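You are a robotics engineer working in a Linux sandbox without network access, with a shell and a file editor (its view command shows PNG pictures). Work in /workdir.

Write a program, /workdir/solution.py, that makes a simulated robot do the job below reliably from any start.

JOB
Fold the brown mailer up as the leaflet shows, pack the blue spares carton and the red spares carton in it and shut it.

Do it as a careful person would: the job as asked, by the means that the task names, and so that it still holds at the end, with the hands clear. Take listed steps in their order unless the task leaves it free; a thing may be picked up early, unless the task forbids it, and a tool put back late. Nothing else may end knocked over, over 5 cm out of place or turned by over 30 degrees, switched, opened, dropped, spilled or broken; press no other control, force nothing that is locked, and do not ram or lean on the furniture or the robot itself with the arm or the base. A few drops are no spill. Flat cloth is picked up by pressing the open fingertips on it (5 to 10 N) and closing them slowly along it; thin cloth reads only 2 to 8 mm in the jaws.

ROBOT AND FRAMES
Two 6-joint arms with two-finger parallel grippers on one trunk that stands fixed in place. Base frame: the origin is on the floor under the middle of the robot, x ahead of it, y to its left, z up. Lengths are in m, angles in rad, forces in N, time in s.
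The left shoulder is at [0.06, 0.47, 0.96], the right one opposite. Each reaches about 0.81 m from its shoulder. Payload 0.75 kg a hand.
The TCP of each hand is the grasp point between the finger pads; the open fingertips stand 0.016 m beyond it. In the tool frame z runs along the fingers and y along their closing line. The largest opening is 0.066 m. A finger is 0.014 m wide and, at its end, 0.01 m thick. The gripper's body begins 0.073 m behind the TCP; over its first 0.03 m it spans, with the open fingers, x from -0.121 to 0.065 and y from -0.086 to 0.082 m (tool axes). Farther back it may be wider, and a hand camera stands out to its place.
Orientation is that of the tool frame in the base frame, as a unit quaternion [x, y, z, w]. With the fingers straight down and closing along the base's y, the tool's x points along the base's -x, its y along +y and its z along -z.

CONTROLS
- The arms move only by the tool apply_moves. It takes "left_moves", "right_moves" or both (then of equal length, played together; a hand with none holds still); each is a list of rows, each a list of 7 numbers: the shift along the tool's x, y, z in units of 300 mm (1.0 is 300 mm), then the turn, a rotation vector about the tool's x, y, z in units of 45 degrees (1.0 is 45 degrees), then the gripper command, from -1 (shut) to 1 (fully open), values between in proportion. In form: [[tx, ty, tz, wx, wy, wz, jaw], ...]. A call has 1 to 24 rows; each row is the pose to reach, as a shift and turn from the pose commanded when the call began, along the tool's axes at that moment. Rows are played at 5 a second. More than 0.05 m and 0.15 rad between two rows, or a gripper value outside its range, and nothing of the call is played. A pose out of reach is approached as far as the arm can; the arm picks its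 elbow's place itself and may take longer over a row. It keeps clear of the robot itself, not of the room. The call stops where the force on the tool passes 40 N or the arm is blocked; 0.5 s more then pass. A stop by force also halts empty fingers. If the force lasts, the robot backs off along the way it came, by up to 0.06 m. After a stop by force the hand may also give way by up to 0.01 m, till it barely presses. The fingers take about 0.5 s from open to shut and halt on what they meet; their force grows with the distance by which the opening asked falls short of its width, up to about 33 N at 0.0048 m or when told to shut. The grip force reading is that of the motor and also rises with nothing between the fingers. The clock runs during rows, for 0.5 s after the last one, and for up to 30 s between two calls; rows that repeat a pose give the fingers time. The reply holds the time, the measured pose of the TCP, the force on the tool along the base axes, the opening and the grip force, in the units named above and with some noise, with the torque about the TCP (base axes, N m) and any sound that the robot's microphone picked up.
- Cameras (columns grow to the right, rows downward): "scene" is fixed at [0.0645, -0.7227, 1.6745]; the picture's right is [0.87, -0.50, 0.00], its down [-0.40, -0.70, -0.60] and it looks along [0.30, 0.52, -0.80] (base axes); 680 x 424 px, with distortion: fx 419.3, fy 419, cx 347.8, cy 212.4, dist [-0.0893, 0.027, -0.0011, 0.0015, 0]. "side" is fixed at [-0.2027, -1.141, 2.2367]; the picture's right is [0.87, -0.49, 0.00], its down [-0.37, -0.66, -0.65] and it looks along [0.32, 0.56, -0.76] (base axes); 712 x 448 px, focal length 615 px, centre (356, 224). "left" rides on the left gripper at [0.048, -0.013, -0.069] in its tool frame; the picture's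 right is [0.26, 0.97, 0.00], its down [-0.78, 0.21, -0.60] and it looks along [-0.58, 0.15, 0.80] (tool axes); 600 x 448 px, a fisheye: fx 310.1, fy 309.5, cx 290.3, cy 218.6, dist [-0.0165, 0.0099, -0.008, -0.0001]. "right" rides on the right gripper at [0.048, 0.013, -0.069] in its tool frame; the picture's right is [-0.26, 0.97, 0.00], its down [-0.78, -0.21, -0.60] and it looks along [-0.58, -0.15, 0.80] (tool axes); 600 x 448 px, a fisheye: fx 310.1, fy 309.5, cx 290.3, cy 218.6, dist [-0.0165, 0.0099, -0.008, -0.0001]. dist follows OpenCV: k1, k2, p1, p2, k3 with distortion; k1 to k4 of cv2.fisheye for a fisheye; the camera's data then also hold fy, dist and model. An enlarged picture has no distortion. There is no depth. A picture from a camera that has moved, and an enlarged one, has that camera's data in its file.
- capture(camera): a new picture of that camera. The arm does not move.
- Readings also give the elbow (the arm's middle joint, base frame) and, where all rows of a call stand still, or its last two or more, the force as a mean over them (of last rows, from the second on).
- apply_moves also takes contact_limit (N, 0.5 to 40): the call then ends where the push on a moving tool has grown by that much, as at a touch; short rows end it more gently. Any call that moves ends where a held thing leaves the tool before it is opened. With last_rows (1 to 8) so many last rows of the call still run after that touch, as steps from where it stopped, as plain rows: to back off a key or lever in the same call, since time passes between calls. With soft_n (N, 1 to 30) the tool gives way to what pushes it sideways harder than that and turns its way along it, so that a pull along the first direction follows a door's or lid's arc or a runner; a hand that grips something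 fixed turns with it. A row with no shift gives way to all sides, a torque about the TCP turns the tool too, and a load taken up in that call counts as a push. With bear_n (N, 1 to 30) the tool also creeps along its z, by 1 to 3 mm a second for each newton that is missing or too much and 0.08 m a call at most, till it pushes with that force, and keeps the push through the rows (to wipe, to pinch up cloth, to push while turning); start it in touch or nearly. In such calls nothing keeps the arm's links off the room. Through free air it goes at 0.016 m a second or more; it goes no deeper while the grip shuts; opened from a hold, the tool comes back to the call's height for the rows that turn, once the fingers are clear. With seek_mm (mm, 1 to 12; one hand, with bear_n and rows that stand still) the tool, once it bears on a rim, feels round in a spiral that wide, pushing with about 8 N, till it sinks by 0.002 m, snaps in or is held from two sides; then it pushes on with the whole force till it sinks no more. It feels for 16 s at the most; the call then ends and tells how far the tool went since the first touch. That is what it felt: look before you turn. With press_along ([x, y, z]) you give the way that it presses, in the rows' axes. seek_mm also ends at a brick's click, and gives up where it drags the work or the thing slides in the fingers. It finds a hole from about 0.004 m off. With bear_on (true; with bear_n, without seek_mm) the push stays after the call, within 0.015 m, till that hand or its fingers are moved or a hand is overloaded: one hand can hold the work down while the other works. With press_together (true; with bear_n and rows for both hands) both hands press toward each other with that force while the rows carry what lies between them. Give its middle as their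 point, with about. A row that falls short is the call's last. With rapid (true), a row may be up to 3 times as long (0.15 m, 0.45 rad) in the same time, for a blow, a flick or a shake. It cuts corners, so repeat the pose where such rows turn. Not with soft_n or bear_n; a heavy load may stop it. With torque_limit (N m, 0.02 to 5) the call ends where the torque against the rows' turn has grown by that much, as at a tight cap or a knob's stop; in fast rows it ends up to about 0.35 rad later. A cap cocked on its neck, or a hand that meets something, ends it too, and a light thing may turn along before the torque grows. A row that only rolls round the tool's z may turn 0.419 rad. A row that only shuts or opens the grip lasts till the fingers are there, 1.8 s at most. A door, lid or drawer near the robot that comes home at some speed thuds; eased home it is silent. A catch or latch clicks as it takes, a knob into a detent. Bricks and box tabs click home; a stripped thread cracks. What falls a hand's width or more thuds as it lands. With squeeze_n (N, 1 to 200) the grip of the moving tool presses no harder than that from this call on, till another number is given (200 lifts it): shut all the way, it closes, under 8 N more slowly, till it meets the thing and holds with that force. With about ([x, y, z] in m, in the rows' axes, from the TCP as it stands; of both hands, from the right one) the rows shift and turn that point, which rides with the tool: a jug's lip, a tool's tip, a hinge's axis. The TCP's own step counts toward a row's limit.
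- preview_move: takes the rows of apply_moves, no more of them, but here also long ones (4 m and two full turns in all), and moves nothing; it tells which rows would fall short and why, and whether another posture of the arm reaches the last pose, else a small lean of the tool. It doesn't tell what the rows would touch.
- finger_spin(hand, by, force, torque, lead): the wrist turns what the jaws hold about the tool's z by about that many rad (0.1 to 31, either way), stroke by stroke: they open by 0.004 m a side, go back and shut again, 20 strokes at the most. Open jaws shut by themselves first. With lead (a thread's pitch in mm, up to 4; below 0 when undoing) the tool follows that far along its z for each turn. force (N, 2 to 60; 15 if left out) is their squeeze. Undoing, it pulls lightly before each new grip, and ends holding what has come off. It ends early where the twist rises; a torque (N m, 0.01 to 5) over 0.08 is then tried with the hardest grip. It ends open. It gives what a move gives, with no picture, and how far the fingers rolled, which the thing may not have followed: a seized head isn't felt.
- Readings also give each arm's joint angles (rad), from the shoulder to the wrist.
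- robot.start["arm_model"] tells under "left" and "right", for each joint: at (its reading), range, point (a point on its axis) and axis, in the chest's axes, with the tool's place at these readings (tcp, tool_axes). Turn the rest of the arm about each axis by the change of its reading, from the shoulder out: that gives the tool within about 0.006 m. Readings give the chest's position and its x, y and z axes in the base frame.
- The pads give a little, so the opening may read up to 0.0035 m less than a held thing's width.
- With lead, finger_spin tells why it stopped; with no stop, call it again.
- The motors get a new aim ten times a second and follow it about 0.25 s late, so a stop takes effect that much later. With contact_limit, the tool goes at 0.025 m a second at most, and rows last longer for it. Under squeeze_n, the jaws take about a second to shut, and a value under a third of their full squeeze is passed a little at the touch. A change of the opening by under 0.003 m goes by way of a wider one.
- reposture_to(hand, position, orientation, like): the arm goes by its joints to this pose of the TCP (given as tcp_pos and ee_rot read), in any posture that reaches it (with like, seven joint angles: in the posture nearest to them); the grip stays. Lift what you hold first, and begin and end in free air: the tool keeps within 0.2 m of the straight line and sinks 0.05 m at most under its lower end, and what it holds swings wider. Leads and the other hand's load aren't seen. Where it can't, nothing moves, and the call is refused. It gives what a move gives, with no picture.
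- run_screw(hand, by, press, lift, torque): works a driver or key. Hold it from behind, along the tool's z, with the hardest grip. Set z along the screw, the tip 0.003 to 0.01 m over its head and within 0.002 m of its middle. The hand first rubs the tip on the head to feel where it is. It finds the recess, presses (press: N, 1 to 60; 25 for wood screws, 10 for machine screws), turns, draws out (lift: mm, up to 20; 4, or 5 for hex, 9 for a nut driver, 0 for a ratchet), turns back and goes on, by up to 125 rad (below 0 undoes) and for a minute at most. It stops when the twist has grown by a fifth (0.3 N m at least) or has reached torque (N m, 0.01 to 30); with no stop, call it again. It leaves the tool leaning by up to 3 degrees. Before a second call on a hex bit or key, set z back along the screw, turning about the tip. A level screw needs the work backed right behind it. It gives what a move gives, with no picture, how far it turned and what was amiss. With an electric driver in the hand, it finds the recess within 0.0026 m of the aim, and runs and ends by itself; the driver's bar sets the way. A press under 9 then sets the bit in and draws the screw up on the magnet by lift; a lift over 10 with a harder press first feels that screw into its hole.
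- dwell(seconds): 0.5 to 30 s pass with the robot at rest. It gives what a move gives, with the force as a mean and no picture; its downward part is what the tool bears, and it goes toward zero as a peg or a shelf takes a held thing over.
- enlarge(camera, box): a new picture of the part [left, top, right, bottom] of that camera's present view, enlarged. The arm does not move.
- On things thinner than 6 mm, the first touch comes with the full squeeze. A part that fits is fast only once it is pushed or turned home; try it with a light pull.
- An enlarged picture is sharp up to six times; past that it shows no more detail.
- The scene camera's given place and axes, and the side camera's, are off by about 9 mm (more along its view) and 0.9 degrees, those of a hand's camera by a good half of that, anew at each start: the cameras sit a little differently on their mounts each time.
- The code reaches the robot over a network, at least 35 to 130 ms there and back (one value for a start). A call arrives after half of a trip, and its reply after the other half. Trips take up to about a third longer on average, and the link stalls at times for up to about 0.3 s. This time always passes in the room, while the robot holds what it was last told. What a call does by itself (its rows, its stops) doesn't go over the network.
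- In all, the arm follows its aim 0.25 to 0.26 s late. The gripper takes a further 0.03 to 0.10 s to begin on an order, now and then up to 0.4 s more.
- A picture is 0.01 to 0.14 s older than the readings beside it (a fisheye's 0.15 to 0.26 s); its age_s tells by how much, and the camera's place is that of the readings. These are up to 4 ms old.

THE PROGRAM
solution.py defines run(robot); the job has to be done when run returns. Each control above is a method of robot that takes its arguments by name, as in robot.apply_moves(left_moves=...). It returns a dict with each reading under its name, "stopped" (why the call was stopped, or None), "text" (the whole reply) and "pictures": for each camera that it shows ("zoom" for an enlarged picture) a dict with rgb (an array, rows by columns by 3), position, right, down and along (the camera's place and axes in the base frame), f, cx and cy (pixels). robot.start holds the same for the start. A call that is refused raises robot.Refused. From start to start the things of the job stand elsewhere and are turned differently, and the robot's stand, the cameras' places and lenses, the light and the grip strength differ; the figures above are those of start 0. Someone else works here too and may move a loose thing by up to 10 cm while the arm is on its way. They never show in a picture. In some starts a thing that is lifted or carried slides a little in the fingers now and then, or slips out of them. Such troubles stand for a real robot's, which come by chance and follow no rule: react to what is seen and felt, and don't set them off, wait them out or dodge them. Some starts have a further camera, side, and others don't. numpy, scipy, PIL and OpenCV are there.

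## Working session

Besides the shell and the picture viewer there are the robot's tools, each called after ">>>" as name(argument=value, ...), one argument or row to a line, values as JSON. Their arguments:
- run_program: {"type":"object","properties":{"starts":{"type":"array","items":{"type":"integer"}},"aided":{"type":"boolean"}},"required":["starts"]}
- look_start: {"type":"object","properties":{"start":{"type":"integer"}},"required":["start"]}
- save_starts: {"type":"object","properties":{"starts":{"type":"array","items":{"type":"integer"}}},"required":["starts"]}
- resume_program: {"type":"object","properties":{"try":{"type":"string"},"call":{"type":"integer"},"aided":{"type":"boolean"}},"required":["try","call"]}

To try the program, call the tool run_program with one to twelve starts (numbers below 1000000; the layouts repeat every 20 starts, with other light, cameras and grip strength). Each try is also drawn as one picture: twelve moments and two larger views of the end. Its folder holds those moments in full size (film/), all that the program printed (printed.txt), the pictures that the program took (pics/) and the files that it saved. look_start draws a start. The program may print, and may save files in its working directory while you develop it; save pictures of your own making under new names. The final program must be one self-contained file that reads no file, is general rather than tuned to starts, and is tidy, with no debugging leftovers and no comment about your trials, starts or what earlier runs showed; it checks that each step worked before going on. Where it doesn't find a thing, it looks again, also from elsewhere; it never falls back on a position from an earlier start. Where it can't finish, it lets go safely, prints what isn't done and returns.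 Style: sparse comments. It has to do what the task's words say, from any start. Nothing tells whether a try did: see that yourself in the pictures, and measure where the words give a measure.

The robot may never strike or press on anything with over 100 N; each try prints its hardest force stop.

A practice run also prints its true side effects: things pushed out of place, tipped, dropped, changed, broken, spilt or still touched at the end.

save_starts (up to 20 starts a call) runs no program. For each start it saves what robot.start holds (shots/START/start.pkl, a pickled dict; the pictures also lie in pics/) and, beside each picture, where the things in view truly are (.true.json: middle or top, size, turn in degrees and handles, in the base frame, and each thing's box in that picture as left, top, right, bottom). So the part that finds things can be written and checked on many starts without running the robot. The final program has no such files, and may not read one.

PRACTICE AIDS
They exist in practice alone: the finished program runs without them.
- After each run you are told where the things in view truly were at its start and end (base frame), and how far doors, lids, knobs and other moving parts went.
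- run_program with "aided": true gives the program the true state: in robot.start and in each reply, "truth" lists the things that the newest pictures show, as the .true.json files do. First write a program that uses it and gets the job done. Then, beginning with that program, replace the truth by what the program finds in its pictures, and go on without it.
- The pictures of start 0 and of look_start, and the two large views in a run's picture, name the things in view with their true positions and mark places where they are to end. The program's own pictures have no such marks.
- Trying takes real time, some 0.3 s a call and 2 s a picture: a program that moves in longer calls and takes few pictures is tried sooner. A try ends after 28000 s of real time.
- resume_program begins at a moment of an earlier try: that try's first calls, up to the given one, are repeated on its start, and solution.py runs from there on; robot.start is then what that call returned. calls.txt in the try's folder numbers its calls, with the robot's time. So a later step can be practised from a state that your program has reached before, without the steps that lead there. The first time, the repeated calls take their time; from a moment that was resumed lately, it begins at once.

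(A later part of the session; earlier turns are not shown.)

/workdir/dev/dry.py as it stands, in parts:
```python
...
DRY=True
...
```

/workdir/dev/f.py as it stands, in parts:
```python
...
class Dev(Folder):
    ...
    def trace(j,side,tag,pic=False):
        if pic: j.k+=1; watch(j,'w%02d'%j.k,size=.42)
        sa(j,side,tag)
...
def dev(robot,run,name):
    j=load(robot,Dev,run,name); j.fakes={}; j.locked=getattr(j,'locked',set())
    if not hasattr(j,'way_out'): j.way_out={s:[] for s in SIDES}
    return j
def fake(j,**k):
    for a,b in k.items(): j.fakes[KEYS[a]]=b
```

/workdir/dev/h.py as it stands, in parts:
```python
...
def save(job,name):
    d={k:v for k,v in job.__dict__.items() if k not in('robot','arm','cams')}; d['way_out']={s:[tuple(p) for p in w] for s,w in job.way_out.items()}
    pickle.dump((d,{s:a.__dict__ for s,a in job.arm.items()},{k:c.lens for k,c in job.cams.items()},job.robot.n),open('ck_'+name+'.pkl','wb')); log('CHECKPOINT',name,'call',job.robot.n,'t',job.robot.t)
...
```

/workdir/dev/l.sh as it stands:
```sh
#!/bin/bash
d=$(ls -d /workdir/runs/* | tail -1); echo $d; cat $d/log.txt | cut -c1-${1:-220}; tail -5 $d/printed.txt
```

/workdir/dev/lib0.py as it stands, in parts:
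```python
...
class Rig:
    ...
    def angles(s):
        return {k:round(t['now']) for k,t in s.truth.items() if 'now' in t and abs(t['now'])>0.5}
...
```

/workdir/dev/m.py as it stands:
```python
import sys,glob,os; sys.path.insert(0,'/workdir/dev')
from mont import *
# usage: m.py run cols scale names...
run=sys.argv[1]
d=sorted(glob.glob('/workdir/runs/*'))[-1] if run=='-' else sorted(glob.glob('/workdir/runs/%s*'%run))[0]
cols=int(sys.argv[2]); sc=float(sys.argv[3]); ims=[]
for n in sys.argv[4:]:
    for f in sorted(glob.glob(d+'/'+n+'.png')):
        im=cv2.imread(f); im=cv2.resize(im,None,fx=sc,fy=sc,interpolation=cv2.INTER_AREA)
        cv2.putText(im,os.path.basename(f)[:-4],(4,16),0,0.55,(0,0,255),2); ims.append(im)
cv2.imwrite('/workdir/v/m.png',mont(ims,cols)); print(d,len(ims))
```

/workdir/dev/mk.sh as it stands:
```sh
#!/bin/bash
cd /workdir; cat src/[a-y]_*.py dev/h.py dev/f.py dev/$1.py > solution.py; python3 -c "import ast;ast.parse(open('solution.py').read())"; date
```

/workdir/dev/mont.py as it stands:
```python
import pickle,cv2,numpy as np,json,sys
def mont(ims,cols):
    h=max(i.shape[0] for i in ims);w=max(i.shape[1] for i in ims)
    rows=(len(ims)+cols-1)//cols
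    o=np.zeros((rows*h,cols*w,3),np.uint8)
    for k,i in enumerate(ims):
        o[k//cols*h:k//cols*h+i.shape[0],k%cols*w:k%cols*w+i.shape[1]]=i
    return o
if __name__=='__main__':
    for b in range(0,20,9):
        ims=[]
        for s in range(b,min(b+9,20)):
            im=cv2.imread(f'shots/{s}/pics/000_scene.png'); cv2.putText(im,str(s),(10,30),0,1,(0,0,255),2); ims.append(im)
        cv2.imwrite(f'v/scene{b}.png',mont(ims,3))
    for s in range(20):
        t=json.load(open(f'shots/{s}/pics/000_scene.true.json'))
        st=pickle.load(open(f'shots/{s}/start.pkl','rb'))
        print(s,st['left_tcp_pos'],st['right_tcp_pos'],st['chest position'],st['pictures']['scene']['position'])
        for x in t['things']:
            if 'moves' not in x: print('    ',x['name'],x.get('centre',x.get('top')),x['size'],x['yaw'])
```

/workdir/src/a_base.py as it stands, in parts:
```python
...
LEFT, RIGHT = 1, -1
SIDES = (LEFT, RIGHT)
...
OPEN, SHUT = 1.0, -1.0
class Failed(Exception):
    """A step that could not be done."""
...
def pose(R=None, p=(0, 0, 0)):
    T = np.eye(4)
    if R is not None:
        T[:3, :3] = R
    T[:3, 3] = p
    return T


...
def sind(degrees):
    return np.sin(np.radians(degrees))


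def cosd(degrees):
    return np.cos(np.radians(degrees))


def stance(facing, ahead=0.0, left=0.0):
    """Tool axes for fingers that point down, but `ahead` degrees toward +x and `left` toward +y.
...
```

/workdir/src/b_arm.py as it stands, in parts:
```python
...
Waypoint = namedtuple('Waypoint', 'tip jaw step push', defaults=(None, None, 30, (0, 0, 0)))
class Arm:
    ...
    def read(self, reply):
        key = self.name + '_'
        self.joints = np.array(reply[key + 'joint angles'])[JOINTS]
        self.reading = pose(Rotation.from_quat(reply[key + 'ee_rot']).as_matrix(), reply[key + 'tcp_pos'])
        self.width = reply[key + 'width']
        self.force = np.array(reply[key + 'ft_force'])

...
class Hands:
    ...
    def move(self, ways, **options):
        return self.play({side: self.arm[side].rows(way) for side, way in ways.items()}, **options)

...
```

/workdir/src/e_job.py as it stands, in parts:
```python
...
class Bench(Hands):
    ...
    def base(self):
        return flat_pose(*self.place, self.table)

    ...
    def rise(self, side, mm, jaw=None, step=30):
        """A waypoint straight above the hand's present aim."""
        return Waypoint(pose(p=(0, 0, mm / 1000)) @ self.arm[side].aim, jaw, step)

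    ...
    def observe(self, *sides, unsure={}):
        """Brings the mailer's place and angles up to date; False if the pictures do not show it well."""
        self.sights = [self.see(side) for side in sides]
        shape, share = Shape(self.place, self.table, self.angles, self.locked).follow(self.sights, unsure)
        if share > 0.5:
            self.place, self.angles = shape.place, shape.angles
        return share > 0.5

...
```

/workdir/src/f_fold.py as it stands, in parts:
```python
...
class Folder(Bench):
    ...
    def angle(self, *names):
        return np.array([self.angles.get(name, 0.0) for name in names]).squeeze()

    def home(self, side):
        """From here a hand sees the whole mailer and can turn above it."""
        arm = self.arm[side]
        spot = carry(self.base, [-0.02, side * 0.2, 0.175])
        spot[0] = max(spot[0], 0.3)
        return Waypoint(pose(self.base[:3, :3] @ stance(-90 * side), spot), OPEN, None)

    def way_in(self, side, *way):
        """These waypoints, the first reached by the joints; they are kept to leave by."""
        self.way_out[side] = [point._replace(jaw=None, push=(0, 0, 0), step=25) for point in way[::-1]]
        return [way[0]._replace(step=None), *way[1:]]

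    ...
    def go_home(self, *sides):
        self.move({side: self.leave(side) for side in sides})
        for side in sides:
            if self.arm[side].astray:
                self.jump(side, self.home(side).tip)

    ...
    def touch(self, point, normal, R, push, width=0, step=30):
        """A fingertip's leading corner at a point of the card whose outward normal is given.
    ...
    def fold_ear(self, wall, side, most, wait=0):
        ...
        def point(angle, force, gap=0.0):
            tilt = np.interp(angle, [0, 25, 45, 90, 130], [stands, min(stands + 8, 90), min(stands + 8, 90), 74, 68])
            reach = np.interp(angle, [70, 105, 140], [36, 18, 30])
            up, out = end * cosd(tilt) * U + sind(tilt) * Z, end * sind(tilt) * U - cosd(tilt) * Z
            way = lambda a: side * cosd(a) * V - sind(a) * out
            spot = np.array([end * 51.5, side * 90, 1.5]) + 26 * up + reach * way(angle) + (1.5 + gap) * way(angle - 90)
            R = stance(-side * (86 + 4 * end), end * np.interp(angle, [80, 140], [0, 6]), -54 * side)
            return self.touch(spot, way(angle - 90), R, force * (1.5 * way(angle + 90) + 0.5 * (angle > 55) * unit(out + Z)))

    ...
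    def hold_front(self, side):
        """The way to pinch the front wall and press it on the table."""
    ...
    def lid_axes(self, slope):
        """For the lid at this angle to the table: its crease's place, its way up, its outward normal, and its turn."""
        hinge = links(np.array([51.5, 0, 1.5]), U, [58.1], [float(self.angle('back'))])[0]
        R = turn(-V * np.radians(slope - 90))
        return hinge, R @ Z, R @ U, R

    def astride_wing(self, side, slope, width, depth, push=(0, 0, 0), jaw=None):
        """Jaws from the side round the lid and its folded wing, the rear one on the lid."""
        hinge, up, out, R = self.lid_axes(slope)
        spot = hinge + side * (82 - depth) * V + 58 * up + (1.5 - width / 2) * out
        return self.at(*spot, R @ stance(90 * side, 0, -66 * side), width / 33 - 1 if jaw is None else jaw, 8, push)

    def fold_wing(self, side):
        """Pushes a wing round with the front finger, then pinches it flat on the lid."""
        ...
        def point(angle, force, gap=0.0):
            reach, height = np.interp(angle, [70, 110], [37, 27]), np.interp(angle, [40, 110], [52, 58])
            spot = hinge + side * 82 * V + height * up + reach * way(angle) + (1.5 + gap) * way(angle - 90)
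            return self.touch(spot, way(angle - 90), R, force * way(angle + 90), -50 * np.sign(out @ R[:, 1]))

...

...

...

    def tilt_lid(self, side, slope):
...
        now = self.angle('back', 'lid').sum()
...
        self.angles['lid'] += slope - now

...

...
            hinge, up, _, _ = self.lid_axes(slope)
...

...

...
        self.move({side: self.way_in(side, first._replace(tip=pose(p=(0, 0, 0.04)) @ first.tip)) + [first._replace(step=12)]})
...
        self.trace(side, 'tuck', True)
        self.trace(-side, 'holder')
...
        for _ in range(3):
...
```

View /workdir/v/m.png

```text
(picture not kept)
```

```bash
cd /workdir && cat dev/grip.py
python3 - <<'E'
p='/workdir/src/f_fold.py'; s=open(p).read()
old=s[s.index("    def free_wing"):]
new='''    def free_wing(self, side):
        slope = self.angle('back', 'lid').sum()
        stages = ((10, 28), (20, 26), (30, 20), (42, 10), (48, -4), (48, -30)) if slope < 120 else ((10, 28), (12, 15), (14, 0), (14, -30))
        self.way_out[side] = [self.astride_wing(side, slope, stages[-1][0], -70)._replace(step=25)]
        return [self.astride_wing(side, slope, width, depth) for width, depth in stages]

    def clamp(self, side, slope, push=(0, 0, 0)):
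        return self.astride_wing(side, slope, 4, 28, push - 5 * Z, SHUT)

    def tilt_lid(self, side, slope):
        """Leans the lid by its pinched wing."""
        now = self.angle('back', 'lid').sum()
        self.move({side: [self.clamp(side, a) for a in np.linspace(now, slope, 10)]})
        self.angles['lid'] += slope - now

    def tuck_in(self, side, most):
        """Pushes the tuck round and lowers it behind the front wall, the other hand leading the lid by its wing."""
        start, rest = self.angle('back', 'lid').sum(), float(self.angle('tuck'))
        holder, finger = self.arm[-side], self.arm[side]
        lag = lambda arm: self.base[:3, :3].T @ (arm.tip - arm.aim)[:3, 3] * 1000
        settled, shift = lag(holder), np.zeros(3)
        way = lambda a: cosd(a) * U + sind(a) * Z

        def point(slope, angle, force, gap=0.0):
            hinge, up, _, _ = self.lid_axes(slope)
            heading = slope + angle
            spot = hinge + 99.8 * up - 28 * side * V + np.interp(angle, [30, 110], [37, 26]) * way(heading) + (1.5 + gap) * way(heading - 90)
            R = stance(90 * side, np.interp(heading, [170, 270], [0, 20]), -14 * side)
            return self.touch(spot + shift, way(heading - 90), R, force * way(heading + 90), -60 * np.sign(R[0, 1]))

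        def lead(stages):
            points = [point(*stage) for stage in stages]
            self.move({side: points, -side: [self.clamp(-side, slope, -force * way(slope + angle + 90)) for slope, angle, force in stages]})

        first = point(start, rest, 0, 15)
        self.move({side: self.way_in(side, first._replace(tip=pose(p=(0, 0, 0.04)) @ first.tip)) + [first._replace(step=12)]})
        lead([(start, rest, 0)] + [(start, a, np.interp(a, [rest, rest + 15, most], [0, 3, 4.5])) for a in np.r_[rest + 5:most:8, most]])
        self.trace(side, 'tuck', True)
        self.trace(-side, 'holder')
        lead([(slope, most, 4.5) for slope in np.linspace(start, 144, 4)])
        for _ in range(3):
            normal = way(144 + most + 90)
            short = (lag(holder) - settled - shift - lag(finger)) @ normal
            self.trace(side, 'short %.1f' % short, True)
            self.trace(-side, 'holder')
            if short < 1:
                break
            shift += min(short, 5) * normal
            lead([(144, most, 4.5)] * 2)
        lead([(slope, most, 4.5) for slope in np.linspace(146, 160, 7)] + [(160, most, 4.5)])
        self.trace(side, 'in', True)
        self.trace(-side, 'holder')
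        lead([(160, most - 6, 2), (160, most - 14, 0), (160, most - 30, 0)])
        self.angles.update(lid=self.angles['lid'] + 160 - start, tuck=103)
        self.way_out[side] = [self.rise(side, 70)]

    def on_lid(self, side, slope, force):
        hinge, up, out, _ = self.lid_axes(slope)
        return self.touch(hinge + 80 * up + 1.5 * out + 10 * side * V, out, stance(90 * side, 0, -14 * side), -force * Z, step=6)

    def shut_lid(self, side):
        """Keeps the lid down while the other hand lets go of its wing, then presses it home."""
        start = self.angle('back', 'lid').sum()
        first = self.on_lid(side, start, 0)
        self.move({side: self.way_in(side, first._replace(tip=pose(p=(0, 0, 0.07)) @ first.tip)) + [first]})
        self.move({-side: self.free_wing(-side)})
        self.trace(side, 'free', True)
        self.go_home(-side)
        self.trace(side, 'free', True)
        self.move({side: [self.on_lid(side, slope, 3) for slope in np.arange(start + 2, 181, 3)] + [self.on_lid(side, 181, 7)] * 15})
        self.trace(side, 'down', True)
        self.way_out[side] = [self.rise(side, 12, step=3), self.rise(side, 90)]
'''
s=s.replace(old,new); open(p,'w').write(s)
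E
cat > dev/x9.py <<'E'
def need(ok):
    if not ok and not DRY: raise Failed('abort')
def run(robot):
    j=dev(robot,'057','clamp'); fake(j,T=103); j.focus=(-10,0,80); j.size=.3
    j.tilt_lid(RIGHT,130); j.observe(LEFT); save(j,'tilt')
    j.tuck_in(LEFT,116); j.go_home(LEFT); j.observe(LEFT,unsure={'tuck':(40,115)}); save(j,'tuck')
    j.shut_lid(LEFT); j.angles.update({'lid':90,'tuck':90,('wing',RIGHT):101}); j.go_home(LEFT); j.observe(*SIDES)
    if not DRY: j.robot.dwell(seconds=20); j.observe(*SIDES)
E
dev/mk.sh x9; python3 dev/dry.py | cut -c1-330
```

```text
# boxes in tool frame (mm, TCP origin): x0,x1,y0,y1,z0,z1
BODY={'rail':(-32,32,-86,86,-100,-73),'mid':(-36,36,-35,35,-125,-73),'bigcam':(-121,-68,-24,24,-135,-88),'arm':(-70,-30,-14,14,-130,-100),'smallcam':(38,65,-22,22,-92,-66),'wrist':(-22,22,-28,28,-215,-125)}
def fingers(w):
    out={}
    for s in(1,-1):
        for k,(z0,z1,hx,t) in enumerate([(0,16,7,10),(-20,0,11,14),(-42,-20,17,21),(-73,-42,25,28)]):
            y=sorted([s*w/2,s*(w/2+t)]); out['f%d%d'%(s,k)]=(-hx,hx,*y,z0,z1)
    return out
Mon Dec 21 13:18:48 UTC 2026
10 hh195 | r ->[19,-54,104] q3>88 q4 92..132 q5>40 q6 -12..56 body(26,smallcam,tuck) fing(-7,f11,lid) z37 x0.29
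31 hh60 | l ->[21,-33,176] q3>58 q4 0..9 q5>68 q6 -52..133 body(77,rail,tuck) fing(14,f10,tuck) z247 x0.99
17 hh22 | l ->[9,-31,122] q3>68 q4 -6..9 q5>47 q6 132..144 body(11,mid,tuck) fing(-8,f11,tuck) z174 x0.99 | r ->[19,-54,104] q3>105 q4 132..132 q5>42 q6 -12..-12 body(28,smallcam,tuck) fing(-3,f-10,r.wing) z37 x0.29
 4 hh24 | l ->[-2,-30,103] q3>84 q4 -11..-6 q5>41 q6 144..150 body(-4,mid,tuck) fing(-5,f13,tuck) z150 x0.99 | r ->[9,-54,93] q3>105 q4 132..145 q5>42 q6 -36..-12 body(28,smallcam,tuck) fing(-7,f11,lid) z28 x0.29
 8 hh24 | l ->[-8,-27,78] q3>90 q4 -16..-12 q5>35 q6 151..156 body(-22,mid,tuck) fing(-6,f-10,lid) z122 x0.99 | r ->[2,-54,79] q3>109 q4 147..155 q5>50 q6 -59..-40 body(34,rail,r.outer) fing(-1,f-12,r.outer) z0 x0.28
 4 hh16 | l ->[-22,-31,76] q3>92 q4 -16..-8 q5>35 q6 150..156 body(-22,mid,tuck) fing(-8,f-11,lid) z122 x0.99 | r ->[2,-54,79] q3>110 q4 155..155 q5>59 q6 -59..-59 body(34,rail,r.outer) fing(-1,f-12,r.outer) z0 x0.28
33 hh16 | l ->[-20,200,175] q3>88 q4 -8..0 q5>38 q6 -59..150 body(55,bigcam,lid) fing(4,f-10,lid) z129 x0.99
39 hh49 | l ->[-10,4,90] q3>82 q4 0..11 q5>53 q6 -52..130 body(72,mid,tuck) fing(0,f10,lid) z161 x0.99
 9 hh48 | r ->[0,-112,74] q3>110 q4 150..155 q5>59 q6 -61..-59 body(33,smallcam,r.outer) fing(-6,f-12,r.outer) z-4 x0.28
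28 hh46 | r ->[-20,-200,175] q3>84 q4 0..150 q5>67 q6 -62..-41 body(77,rail,r.outer) fing(14,f-10,r.outer) z-4 x0.27
22 hh85 | l ->[-25,4,61] q3>88 q4 11..12 q5>47 q6 127..127 body(44,mid,tuck) fing(-8,f11,lid) z132 x0.99
38 hh46 | l ->[-20,200,175] q3>86 q4 0..12 q5>47 q6 -59..131 body(70,mid,tuck) fing(-6,f-10,lid) z132 x0.99
```

```bash
cd /workdir && python3 - <<'E'
p='/workdir/src/f_fold.py'; s=open(p).read()
s=s.replace("+ 58 * up + (1.5 - width / 2) * out","+ 62 * up + (1.5 - width / 2) * out").replace("-66 * side","-60 * side").replace("[52, 58])","[54, 62])")
s=s.replace("np.linspace(146, 160, 7)] + [(160, most, 4.5)])","np.linspace(146, 156, 6)] + [(156, most, 4.5)])")
s=s.replace("lead([(160, most - 6, 2), (160, most - 14, 0), (160, most - 30, 0)])","lead([(156, most - 6, 2), (156, most - 14, 0), (156, most - 30, 0)])").replace("+ 160 - start","+ 156 - start")
s=s.replace("[0, 20]), -14 * side)","[0, 20]), -17 * side)")
open(p,'w').write(s)
E
cat > dev/x9.py <<'E'
def need(ok):
    if not ok and not DRY: raise Failed('abort')
def run(robot):
    j=dev(robot,'057','wing'); fake(j,T=103); j.focus=(-10,0,80); j.size=.3
    j.move({LEFT:j.hold_front(LEFT)}); j.observe(RIGHT)
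    j.fold_wing(RIGHT); j.angles[('wing',RIGHT)]=172; j.go_home(LEFT); save(j,'clamp')
    j.tilt_lid(RIGHT,130); j.observe(LEFT); save(j,'tilt')
    j.tuck_in(LEFT,116); j.go_home(LEFT); j.observe(LEFT,unsure={'tuck':(40,115)}); save(j,'tuck')
    j.shut_lid(LEFT); j.angles.update({'lid':90,'tuck':90,('wing',RIGHT):101}); j.go_home(LEFT); j.observe(*SIDES)
    if not DRY: j.robot.dwell(seconds=20); j.observe(*SIDES)
E
dev/mk.sh x9; python3 dev/dry.py | cut -c1-330
```

```text
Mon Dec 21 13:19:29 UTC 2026
40 hh41 | l ->[-50,12,33] q3>84 q4 0..8 q5>49 q6 -47..136 body(7,rail,tuck) fing(-2,f-10,front) z114 x0.99
36 hh100 | r ->[104,-119,115] q3>83 q4 2..77 q5>50 q6 -40..76 body(67,rail,r.wing) fing(9,f-11,r.wing) z63 x0.47
11 hh83 | r ->[60,-109,109] q3>84 q4 77..83 q5>47 q6 59..65 body(55,smallcam,r.wing) fing(-4,f-10,r.wing) z56 x0.43
 8 hh54 | r ->[55,-74,115] q3>89 q4 83..84 q5>44 q6 59..63 body(29,mid,r.wing) fing(20,f10,r.wing) z58 x0.42
11 hh41 | r ->[56,-54,121] q3>85 q4 81..84 q5>42 q6 63..67 body(15,mid,r.wing) fing(-4,f-12,r.wing) z65 x0.40
40 hh44 | l ->[-20,200,175] q3>84 q4 0..8 q5>49 q6 -58..136 body(7,rail,tuck) fing(-2,f-10,front) z114 x0.99
10 hh182 | r ->[17,-54,107] q3>86 q4 81..134 q5>32 q6 -12..67 body(22,smallcam,tuck) fing(-7,f11,lid) z52 x0.30
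31 hh53 | l ->[21,-33,177] q3>61 q4 0..11 q5>68 q6 -51..132 body(75,rail,tuck) fing(14,f10,tuck) z240 x0.99
16 hh20 | l ->[9,-32,122] q3>71 q4 -3..12 q5>43 q6 131..143 body(8,mid,tuck) fing(-8,f11,tuck) z172 x0.99 | r ->[17,-54,107] q3>106 q4 134..134 q5>34 q6 -12..-12 body(23,smallcam,tuck) fing(-5,f-10,r.wing) z52 x0.30
 4 hh25 | l ->[-2,-30,103] q3>87 q4 -9..-3 q5>37 q6 143..149 body(-6,mid,tuck) fing(-5,f13,tuck) z148 x0.99 | r ->[6,-54,95] q3>106 q4 134..153 q5>34 q6 -40..-12 body(23,smallcam,tuck) fing(-7,f11,lid) z36 x0.28
 7 hh25 | l ->[-7,-28,85] q3>92 q4 -14..-10 q5>32 q6 150..155 body(-19,mid,tuck) fing(-5,f-10,lid) z126 x0.99 | r ->[0,-54,84] q3>111 q4 155..162 q5>45 q6 -58..-44 body(30,smallcam,tuck) fing(1,f10,r.wing) z12 x0.27
 4 hh16 | l ->[-21,-32,84] q3>93 q4 -14..-5 q5>33 q6 147..154 body(-19,mid,tuck) fing(-8,f-11,lid) z127 x0.99 | r ->[0,-54,84] q3>112 q4 162..162 q5>53 q6 -58..-58 body(35,rail,r.outer) fing(6,f-12,r.top) z12 x0.27
33 hh16 | l ->[-20,200,175] q3>89 q4 -5..0 q5>36 q6 -58..147 body(51,bigcam,lid) fing(6,f-10,lid) z135 x0.99
39 hh48 | l ->[-7,4,95] q3>81 q4 0..11 q5>53 q6 -51..131 body(71,mid,tuck) fing(0,f10,lid) z166 x0.99
 9 hh48 | r ->[-2,-112,80] q3>112 q4 157..163 q5>53 q6 -59..-59 body(35,rail,r.outer) fing(-2,f-12,tuck) z8 x0.26
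29 hh43 | r ->[-20,-200,175] q3>84 q4 0..157 q5>61 q6 -60..-41 body(75,rail,r.outer) fing(15,f-10,r.top) z8 x0.26
23 hh81 | l ->[-24,4,61] q3>87 q4 11..12 q5>47 q6 128..128 body(37,mid,tuck) fing(-8,f-11,lid) z132 x0.99
38 hh46 | l ->[-20,200,175] q3>86 q4 0..12 q5>47 q6 -58..132 body(69,mid,tuck) fing(-6,f-10,lid) z132 x0.99
```

>>> resume_program(
  try="057_start19",
  call=285,
  aided=true,
)

```text
start 19: the program crashed; ended at 676 s after 37 calls; force stops 0; side effects: mailer lid is still touched; mailer right dust is still touched; picture: runs/058_start19/film.png
truly, at the start (base frame, m): brown mailer middle [0.351, 0.015, 0.741], turned -65.0 degrees; blue spares carton middle [0.625, -0.107, 0.748], turned 157.0 degrees; brown mailer inside top [0.354, 0.017, 0.743], turned -65.0 degrees; red spares carton middle [0.524, -0.144, 0.748], turned -38.0 degrees; brown mailer right inner wall middle [0.429, -0.154, 0.741], turned to -0.0 degrees (shut 90.0, open 0.0); brown mailer right wall top middle [0.416, -0.126, 0.741], turned to -0.0 degrees (shut 90.0, open 0.0); brown mailer right outer wall middle [0.402, -0.096, 0.741], turned to -0.0 degrees (shut 90.0, open 0.0); brown mailer right front ear middle [0.326, -0.12, 0.741], turned to -0.0 degrees (shut 90.0, open 0.0); fifth rib middle [0.459, -0.373, 0.762], turned 0.0 degrees; third rib middle [0.491, -0.369, 0.762], turned 0.0 degrees; brown mailer left outer wall middle [0.3, 0.126, 0.741], turned to -0.0 degrees (shut 90.0, open 0.0); brown mailer right back ear middle [0.47, -0.054, 0.741], turned to 0.0 degrees (shut 90.0, open 0.0); brown mailer left wall top middle [0.286, 0.156, 0.741], turned to -0.0 degrees (shut 90.0, open 0.0); brown mailer left back ear middle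 [0.376, 0.15, 0.741], turned to 0.0 degrees (shut 90.0, open 0.0); brown mailer left inner wall middle [0.273, 0.184, 0.741], turned to -0.0 degrees (shut 90.0, open 0.0); seventh rib middle [0.523, -0.377, 0.762], turned 0.0 degrees
truly, at the end (base frame, m): brown mailer middle [0.389, 0.081, 0.741], turned -95.0 degrees; blue spares carton middle [0.625, -0.107, 0.748], turned 157.0 degrees; brown mailer inside top [0.393, 0.081, 0.743], turned -95.0 degrees; red spares carton middle [0.524, -0.144, 0.748], turned -38.0 degrees; brown mailer right lid wing middle [0.385, 0.02, 0.815], turned to 172.0 degrees (shut 90.0, open 0.0); brown mailer right wall top middle [0.38, -0.009, 0.8], turned to 82.1 degrees (shut 90.0, open 0.0); brown mailer lid middle [0.392, 0.081, 0.818], turned to 66.9 degrees (shut 90.0, open 0.0); brown mailer tuck flap middle [0.344, 0.085, 0.811], turned to 105.9 degrees (shut 90.0, open 0.0); brown mailer right inner wall middle [0.38, -0.005, 0.772], turned to 97.1 degrees (shut 90.0, open 0.0); brown mailer right outer wall middle [0.38, -0.012, 0.771], turned to 89.6 degrees (shut 90.0, open 0.0); brown mailer right front ear middle [0.352, -0.006, 0.769], turned to 89.5 degrees (shut 90.0, open 0.0); brown mailer front wall middle [0.338, 0.086, 0.77], turned to 91.2 degrees (shut 90.0, open 0.0); brown mailer left lid wing middle [0.392, 0.16, 0.799], turned to 99.9 degrees (shut 90.0, open 0.0); brown mailer left wall top middle [0.397, 0.171, 0.8], turned to 82.3 degrees (shut 90.0, open 0.0); brown mailer back wall middle [0.439, 0.076, 0.771], turned to 91.3 degrees (shut 90.0, open 0.0); brown mailer left inner wall middle [0.397, 0.167, 0.772], turned to 96.9 degrees (shut 90.0, open 0.0)
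truly, parts that move: brown mailer right inner wall turns from 90 (shut) to 0 (open) degrees: -0 at the start, -0 to 97.8 on the way, 97.1 at the end; brown mailer right wall top turns from 90 (shut) to 0 (open) degrees: -0 at the start, -0 to 82.1 on the way, 82.1 at the end; brown mailer right outer wall turns from 90 (shut) to 0 (open) degrees: -0 at the start, -0 to 89.6 on the way, 89.6 at the end; brown mailer right front ear turns from 90 (shut) to 0 (open) degrees: -0 at the start, -0 to 89.5 on the way, 89.5 at the end; brown mailer left outer wall turns from 90 (shut) to 0 (open) degrees: -0 at the start, -0 to 90.6 on the way, 89.6 at the end; brown mailer right back ear turns from 90 (shut) to 0 (open) degrees: 0 at the start, 0 to 89.5 on the way, 89.5 at the end; brown mailer left wall top turns from 90 (shut) to 0 (open) degrees: -0 at the start, -0.3 to 95.5 on the way, 82.3 at the end; brown mailer left back ear turns from 90 (shut) to 0 (open) degrees: 0 at the start, 0 to 94 on the way, 89.4 at the end
Traceback (most recent call last):
  File "solution.py", line 1312, in run
    j.shut_lid(LEFT); j.angles.update({'lid':90,'tuck':90,('wing',RIGHT):101}); j.go_home(LEFT); j.observe(*SIDES)
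    ~~~~~~~~~~^^^^^^
  File "solution.py", line 1179, in shut_lid
    self.move({-side: self.free_wing(-side)})
    ~~~~~~~~~^^^^^^^^^^^^^^^^^^^^^^^^^^^^^^^^
  File "solution.py", line 294, in move
    return self.play({side: self.arm[side].rows(way) for side, way in ways.items()}, **options)
                            ~~~~~~~~~~~~~~~~~~~^^^^^
  File "solution.py", line 231, in rows
    raise Failed('a pose is out of reach of the %s arm' % self.name)
<run_path>.Failed: a pose is out of reach of the right arm
```

```bash
cd /workdir && dev/l.sh 230; python3 dev/m.py - 4 0.6 'w*' 'o*l'
```

```text
/workdir/runs/058_start19
## o60 289 OK moved [0.4, 1.8, -0.5] B=85 F=91 Lid=7 lBE=90 lFE=90 lI=98 lO=90 lTp=82 lW=101 rBE=90 rFE=90 rI=98 rO=90 rTp=82
   w61 wing r [67.3, -114.9, 110.4] e [7.5, -5.5, 1.3] w 49.5 g 0.0 B=90 F=91 Lid=10 lBE=89 lFE=90 lI=97 lO=90 lTp=82 rBE=89 rFE=90 rTp=82 rW=21  | box err -5 1 1.2 tilt 0
   w62 wing r [58.0, -79.8, 111.4] e [3.7, -5.7, -4.0] w 49.7 g 0.6 B=90 F=91 Lid=3 lFE=90 lI=97 lO=90 lTp=82 rBE=90 rI=97 rO=90 rTp=82 rW=116  | box err -5 1 1.2 tilt 0
   w63 wing flat r [56.8, -59.9, 118.0] e [1.8, -5.9, -3.4] w 5.2 g 28.3 B=83 F=91 Lid=10 lFE=90 lI=97 lO=90 lTp=82 rBE=90 rFE=90 rTp=82 rW=172  | box err -4 2 1.2 tilt 0
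CHECKPOINT clamp call 299 t 635.7
## o64 302 OK moved [1.8, 5.9, -1.4] B=91 F=93 Lid=37 lBE=90 lFE=90 lI=98 lO=90 lTp=82 lW=102 rBE=90 rFE=90 rI=98 rO=90 rTp=82 rW=172
CHECKPOINT tilt call 302 t 638.4
   w65 tuck l [8.4, -29.3, 128.0] e [2.5, 2.6, 2.9] w 60.7 g 2.6 B=91 F=91 Lid=34 T=116 lTp=82 lW=100 rBE=90 rFE=90 rI=97 rO=90 rTp=82 rW=172  | box err -2 10 -1.4 tilt 0
    holder r [16.3, -57.6, 105.0] e [3.6, -3.6, -3.4] w 4.3 g 24.3 B=91 F=91 Lid=34 T=116 lTp=82 lW=100 rBE=90 rFE=90 rI=97 rO=90 rTp=82 rW=172  | box err -2 10 -1.4 tilt 0
   w66 short 2.1 l [-4.7, -27.7, 104.8] e [2.8, 2.4, 1.8] w 60.7 g 2.3 B=91 F=91 Lid=52 T=116 lTp=82 lW=100 rBE=90 rFE=90 rI=97 rO=90 rTp=82 rW=172  | box err 2 9 -3.4 tilt 0
    holder r [5.5, -58.1, 92.4] e [5.1, -4.1, -3.2] w 4.3 g 24.5 B=91 F=91 Lid=52 T=116 lTp=82 lW=100 rBE=90 rFE=90 rI=97 rO=90 rTp=82 rW=172  | box err 2 9 -3.4 tilt 0
   w67 short 2.2 l [-5.2, -28.1, 103.9] e [0.1, 2.0, 1.2] w 60.7 g 2.6 B=91 F=91 Lid=53 T=116 lTp=82 lW=100 rBE=90 rFE=90 rI=97 rO=90 rTp=82 rW=172  | box err 2 9 -4.4 tilt 0
    holder r [5.1, -58.1, 91.9] e [4.7, -4.1, -3.8] w 4.3 g 24.6 B=91 F=91 Lid=53 T=116 lTp=82 lW=100 rBE=90 rFE=90 rI=97 rO=90 rTp=82 rW=172  | box err 2 9 -4.4 tilt 0
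   w68 short 1.7 l [-5.3, -28.4, 101.5] e [-2.1, 1.7, -0.9] w 60.8 g 3.8 B=91 F=91 Lid=54 T=116 lTp=82 lW=100 rBE=90 rFE=90 rI=97 rO=90 rTp=82 rW=172  | box err 2 9 -4.4 tilt 0
    holder r [4.7, -58.7, 90.2] e [4.2, -4.7, -5.4] w 4.4 g 24.6 B=91 F=91 Lid=54 T=116 lTp=82 lW=100 rBE=90 rFE=90 rI=97 rO=90 rTp=82 rW=172  | box err 2 9 -4.4 tilt 0
   w69 in l [-8.5, -28.4, 84.0] e [-1.7, -0.3, 0.3] w 60.8 g 3.2 B=91 F=91 Lid=66 T=116 lTp=82 lW=100 rBE=90 rFE=90 rI=97 rO=90 rTp=82 rW=172  | box err 5 8 -4.4 tilt 0
    holder r [1.5, -59.4, 80.3] e [7.5, -5.4, -4.0] w 4.4 g 25.1 B=91 F=91 Lid=66 T=116 lTp=82 lW=100 rBE=90 rFE=90 rI=97 rO=90 rTp=82 rW=172  | box err 5 8 -4.4 tilt 0
## o70 320 OK moved [7.2, 4.6, -5.1] B=92 F=88(91) Lid=67 T=101(106) lBE=90 lFE=90 lI=98 lO=90 lTp=82 lW=102 rBE=90 rFE=90 rI=98 rO=90 rTp=82 rW=172
CHECKPOINT tuck call 320 t 666.3
    return self.play({side: self.arm[side].rows(way) for side, way in ways.items()}, **options)
                            ~~~~~~~~~~~~~~~~~~~^^^^^
  File "solution.py", line 231, in rows
    raise Failed('a pose is out of reach of the %s arm' % self.name)
<run_path>.Failed: a pose is out of reach of the right arm
/workdir/runs/058_start19 13
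```

View /workdir/v/m.png

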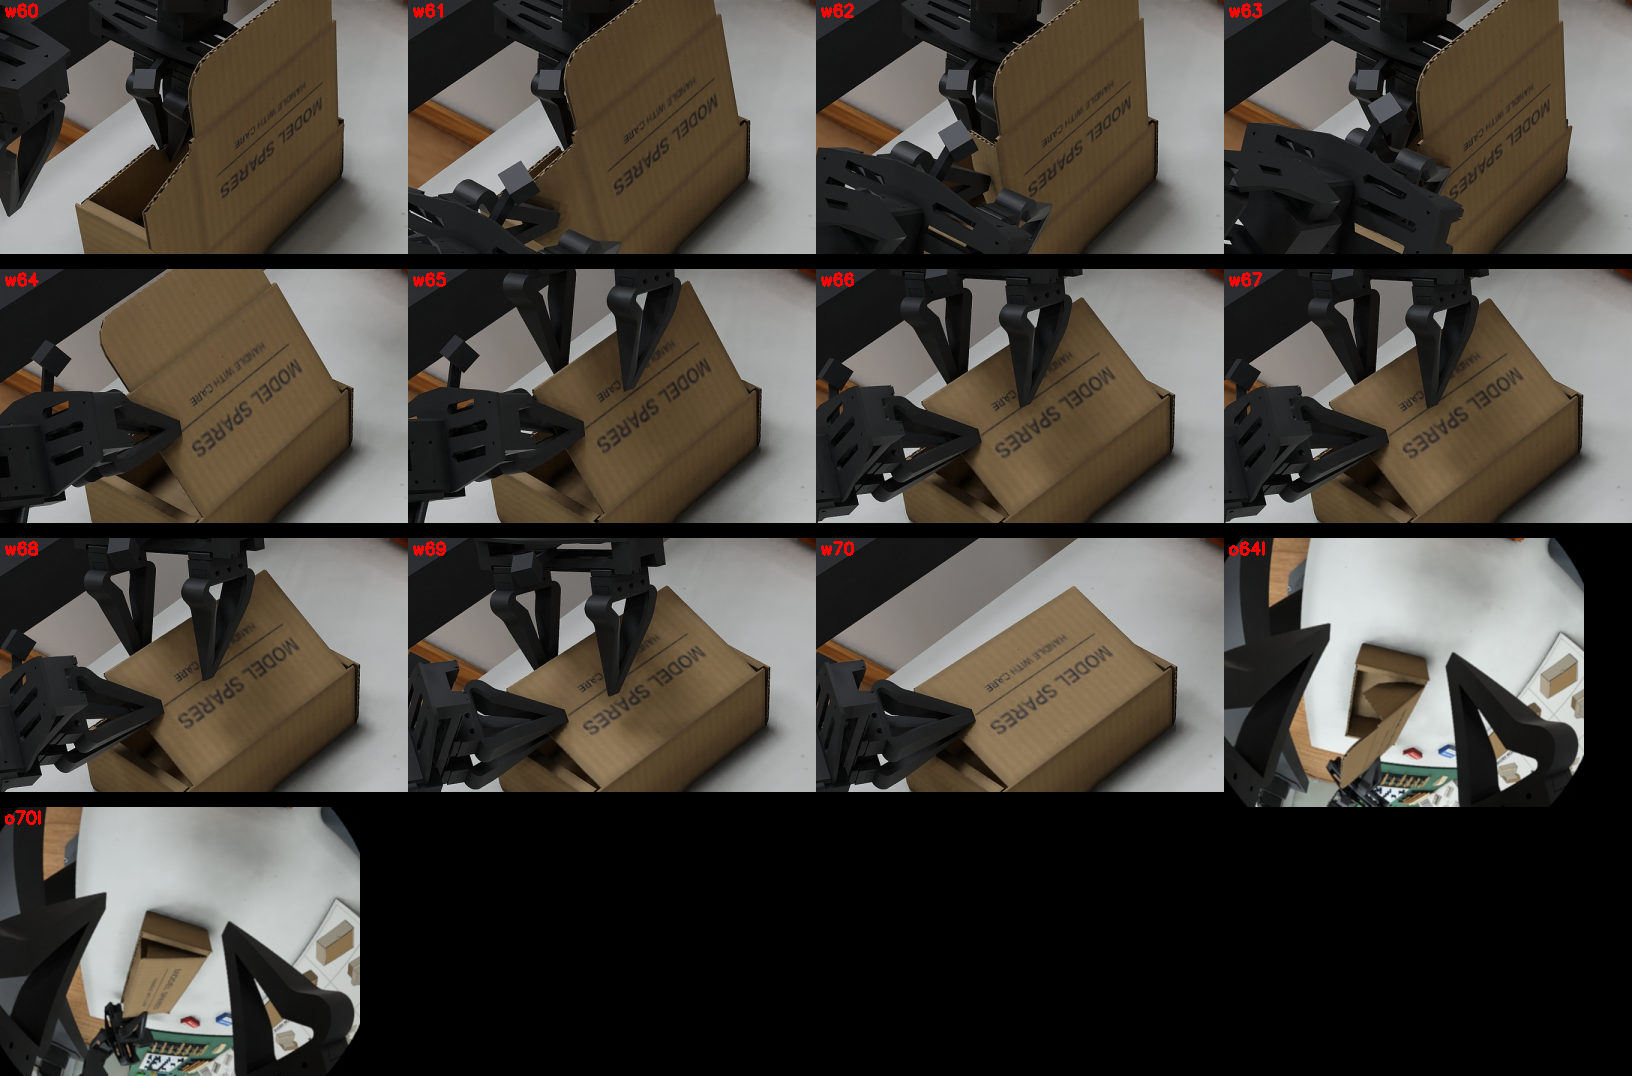

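```bash
cd /workdir && python3 - <<'E'
p='/workdir/src/f_fold.py'; s=open(p).read()
old=s[s.index("    def free_wing"):s.index("    def clamp")]
new='''    def free_wing(self, side):
        """The way to draw the fingers off the pinched wing."""
        slope, tip = self.angle('back', 'lid').sum(), self.arm[side].tip
        out = self.lid_axes(slope)[2]
        stages = ((10, 0), (20, 2), (30, 8), (42, 18), (48, 32), (48, 58)) if slope < 120 else ((9, 0), (9, 0), (12, 14), (12, 58))
        way = [Waypoint(pose(p=self.base[:3, :3] @ (side * back * V - (width - 5) / 2 * out) / 1000) @ tip, width / 33 - 1, 8)
               for width, back in stages]
        self.way_out[side] = [way[-1]._replace(tip=pose(p=self.base[:3, :3] @ [0, side * 0.04, 0.015]) @ way[-1].tip, step=25)]
        return way

'''
s=s.replace(old,new)
old=s[s.index("        holder, finger = self.arm"):s.index("        way = lambda a: cosd(a) * U + sind(a) * Z\n\n        def point(slope, angle, force")]
s=s.replace(old,"").replace("spot + shift, way","spot, way")
old=s[s.index("        lead([(slope, most, 4.5) for slope in np.linspace(start, 144, 4)])"):s.index("        self.trace(side, 'in', True)")]
s=s.replace(old,"        lead([(slope, most, 4.5) for slope in np.linspace(start, 156, 12)] + [(156, most, 4.5)])\n")
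open(p,'w').write(s)
E
cat > dev/x9.py <<'E'
def need(ok):
    if not ok and not DRY: raise Failed('abort')
def run(robot):
    j=dev(robot,'058','tuck'); fake(j,T=103); j.focus=(-10,0,80); j.size=.3
    j.shut_lid(LEFT); j.angles.update({'lid':90,'tuck':90,('wing',RIGHT):101}); j.go_home(LEFT); j.observe(*SIDES)
    if not DRY: j.robot.dwell(seconds=20); j.observe(*SIDES)
E
dev/mk.sh x9; python3 dev/dry.py | cut -c1-330
```

```text
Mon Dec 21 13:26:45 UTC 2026
38 hh54 | l ->[-16,4,91] q3>83 q4 0..13 q5>54 q6 -55..121 body(72,mid,tuck) fing(0,f10,lid) z162 x0.99
11 hh56 | r ->[-2,-122,77] q3>112 q4 160..166 q5>53 q6 -60..-59 body(46,smallcam,r.outer) fing(-1,f-10,r.inner) z5 x0.25
29 hh49 | r ->[-20,-200,175] q3>84 q4 0..160 q5>61 q6 -60..-32 body(90,rail,lid) fing(25,f-10,r.top) z5 x0.25
22 hh84 | l ->[-32,4,61] q3>89 q4 13..14 q5>48 q6 118..118 body(42,mid,tuck) fing(-8,f-11,lid) z133 x0.99
38 hh46 | l ->[-20,200,175] q3>87 q4 0..14 q5>48 q6 -69..122 body(78,mid,front) fing(1,f-10,lid) z133 x0.99
```

>>> resume_program(
  try="058_start19",
  call=320,
  aided=true,
)

```text
start 19: the program ran to its end; ended at 721 s after 18 calls; force stops 0; side effects: none; picture: runs/059_start19/film.png
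truly, at the start (base frame, m): brown mailer middle [0.351, 0.015, 0.741], turned -65.0 degrees; blue spares carton middle [0.625, -0.107, 0.748], turned 157.0 degrees; brown mailer inside top [0.354, 0.017, 0.743], turned -65.0 degrees; red spares carton middle [0.524, -0.144, 0.748], turned -38.0 degrees; brown mailer right inner wall middle [0.429, -0.154, 0.741], turned to -0.0 degrees (shut 90.0, open 0.0); brown mailer right wall top middle [0.416, -0.126, 0.741], turned to -0.0 degrees (shut 90.0, open 0.0); brown mailer right outer wall middle [0.402, -0.096, 0.741], turned to -0.0 degrees (shut 90.0, open 0.0); brown mailer right front ear middle [0.326, -0.12, 0.741], turned to -0.0 degrees (shut 90.0, open 0.0); fifth rib middle [0.459, -0.373, 0.762], turned 0.0 degrees; third rib middle [0.491, -0.369, 0.762], turned 0.0 degrees; brown mailer left outer wall middle [0.3, 0.126, 0.741], turned to -0.0 degrees (shut 90.0, open 0.0); brown mailer right back ear middle [0.47, -0.054, 0.741], turned to 0.0 degrees (shut 90.0, open 0.0); brown mailer left wall top middle [0.286, 0.156, 0.741], turned to -0.0 degrees (shut 90.0, open 0.0); brown mailer left back ear middle [0.376, 0.15, 0.741], turned to 0.0 degrees (shut 90.0, open 0.0); brown mailer left inner wall middle [0.273, 0.184, 0.741], turned to -0.0 degrees (shut 90.0, open 0.0); seventh rib middle [0.523, -0.377, 0.762], turned 0.0 degrees
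truly, at the end (base frame, m): brown mailer middle [0.38, 0.066, 0.741], turned -96.0 degrees; blue spares carton middle [0.625, -0.107, 0.748], turned 157.0 degrees; brown mailer inside top [0.384, 0.065, 0.743], turned -96.0 degrees; red spares carton middle [0.524, -0.144, 0.748], turned -38.0 degrees; brown mailer right wall top middle [0.371, -0.024, 0.8], turned to 82.5 degrees (shut 90.0, open 0.0); brown mailer left wall top middle [0.389, 0.156, 0.8], turned to 82.3 degrees (shut 90.0, open 0.0); brown mailer right outer wall middle [0.37, -0.027, 0.771], turned to 89.6 degrees (shut 90.0, open 0.0); brown mailer right inner wall middle [0.371, -0.02, 0.772], turned to 96.8 degrees (shut 90.0, open 0.0); brown mailer right lid wing middle [0.373, -0.011, 0.777], turned to 103.3 degrees (shut 90.0, open 0.0); brown mailer left outer wall middle [0.389, 0.159, 0.771], turned to 89.6 degrees (shut 90.0, open 0.0); brown mailer left inner wall middle [0.389, 0.152, 0.772], turned to 96.9 degrees (shut 90.0, open 0.0); brown mailer left lid wing middle [0.389, 0.144, 0.776], turned to 99.9 degrees (shut 90.0, open 0.0); brown mailer lid middle [0.38, 0.066, 0.797], turned to 91.3 degrees (shut 90.0, open 0.0); brown mailer front wall middle [0.328, 0.071, 0.77], turned to 89.0 degrees (shut 90.0, open 0.0); brown mailer tuck flap middle [0.331, 0.071, 0.769], turned to 88.2 degrees (shut 90.0, open 0.0); brown mailer back wall middle [0.43, 0.061, 0.771], turned to 91.3 degrees (shut 90.0, open 0.0)
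truly, parts that move: brown mailer right inner wall turns from 90 (shut) to 0 (open) degrees: -0 at the start, -0 to 97.3 on the way, 96.8 at the end; brown mailer right wall top turns from 90 (shut) to 0 (open) degrees: -0 at the start, -0 to 82.5 on the way, 82.5 at the end; brown mailer right outer wall turns from 90 (shut) to 0 (open) degrees: -0 at the start, -0 to 89.6 on the way, 89.6 at the end; brown mailer right front ear turns from 90 (shut) to 0 (open) degrees: -0 at the start, -0 to 89.5 on the way, 89.5 at the end; brown mailer left outer wall turns from 90 (shut) to 0 (open) degrees: -0 at the start, -0 to 89.6 on the way, 89.6 at the end; brown mailer right back ear turns from 90 (shut) to 0 (open) degrees: 0 at the start, 0 to 89.5 on the way, 89.5 at the end; brown mailer left wall top turns from 90 (shut) to 0 (open) degrees: -0 at the start, -0 to 82.3 on the way, 82.3 at the end; brown mailer left back ear turns from 90 (shut) to 0 (open) degrees: 0 at the start, 0 to 89.5 on the way, 89.5 at the end
```

```bash
cd /workdir && dev/l.sh 230; python3 dev/m.py - 4 0.6 'w*' 'o*l' 'o*r'; ls start0/pics; cat start0/pics/000_scene.json | head -30
```

```text
/workdir/runs/059_start19
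   w71 free l [-19.1, 1.4, 90.5] e [-3.0, -2.6, -0.4] w 0.1 g 26.0 F=91 Lid=69 T=105 lFE=90 lI=97 lO=90 lTp=82 lW=100 rI=97 rO=90 rTp=82 rW=104  | box err -7 -17 -0.3 tilt 0
   w72 free l [-19.3, 1.5, 89.9] e [-3.1, -2.6, -1.0] w 0.1 g 26.1 B=91 F=91 Lid=69 T=105 lBE=90 lFE=90 lI=97 lO=90 lTp=82 lW=100 rTp=82 rW=103  | box err -7 -17 -0.3 tilt 0
   w73 down l [-31.0, 5.2, 58.9] e [0.6, 1.3, -2.3] w 0.1 g 26.1 B=91 F=89 Lid=91 T=88 lBE=90 lFE=89 lI=97 lO=90 lTp=82 lW=100 rTp=82 rW=103  | box err -13 -11 -0.3 tilt 0
## o74 334 OK moved [-9.3, -13.7, -0.7] B=92 F=90 Lid=82(91) T=88 lBE=90 lFE=90 lI=98 lO=90 lTp=82 lW=102 rBE=90 rFE=90 rI=98 rO=90 rTp=82 rW=101
## o75 338 OK moved [0.1, -0.2, -0.1] B=92 F=90 Lid=82(91) T=88 lBE=90 lFE=90 lI=98 lO=90 lTp=82 lW=103(99) rBE=90 rFE=90 rI=98 rO=90 rTp=82 rW=101
/workdir/runs/059_start19 9
000_left.json
000_left.png
000_right.json
000_right.png
000_scene.json
000_scene.png
000_side.json
000_side.png
{"position": [0.0645, -0.7227, 1.6745], "right": [0.8677, -0.4971, 0.0], "down": [-0.3985, -0.6957, -0.5977], "along": [0.2971, 0.5186, -0.8017], "f": 419.3, "cx": 347.8, "cy": 212.4, "fy": 419.0, "dist": [-0.0893, 0.027, -0.0011, 0.0015, 0], "model": "radial", "age_s": 0.014}
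```

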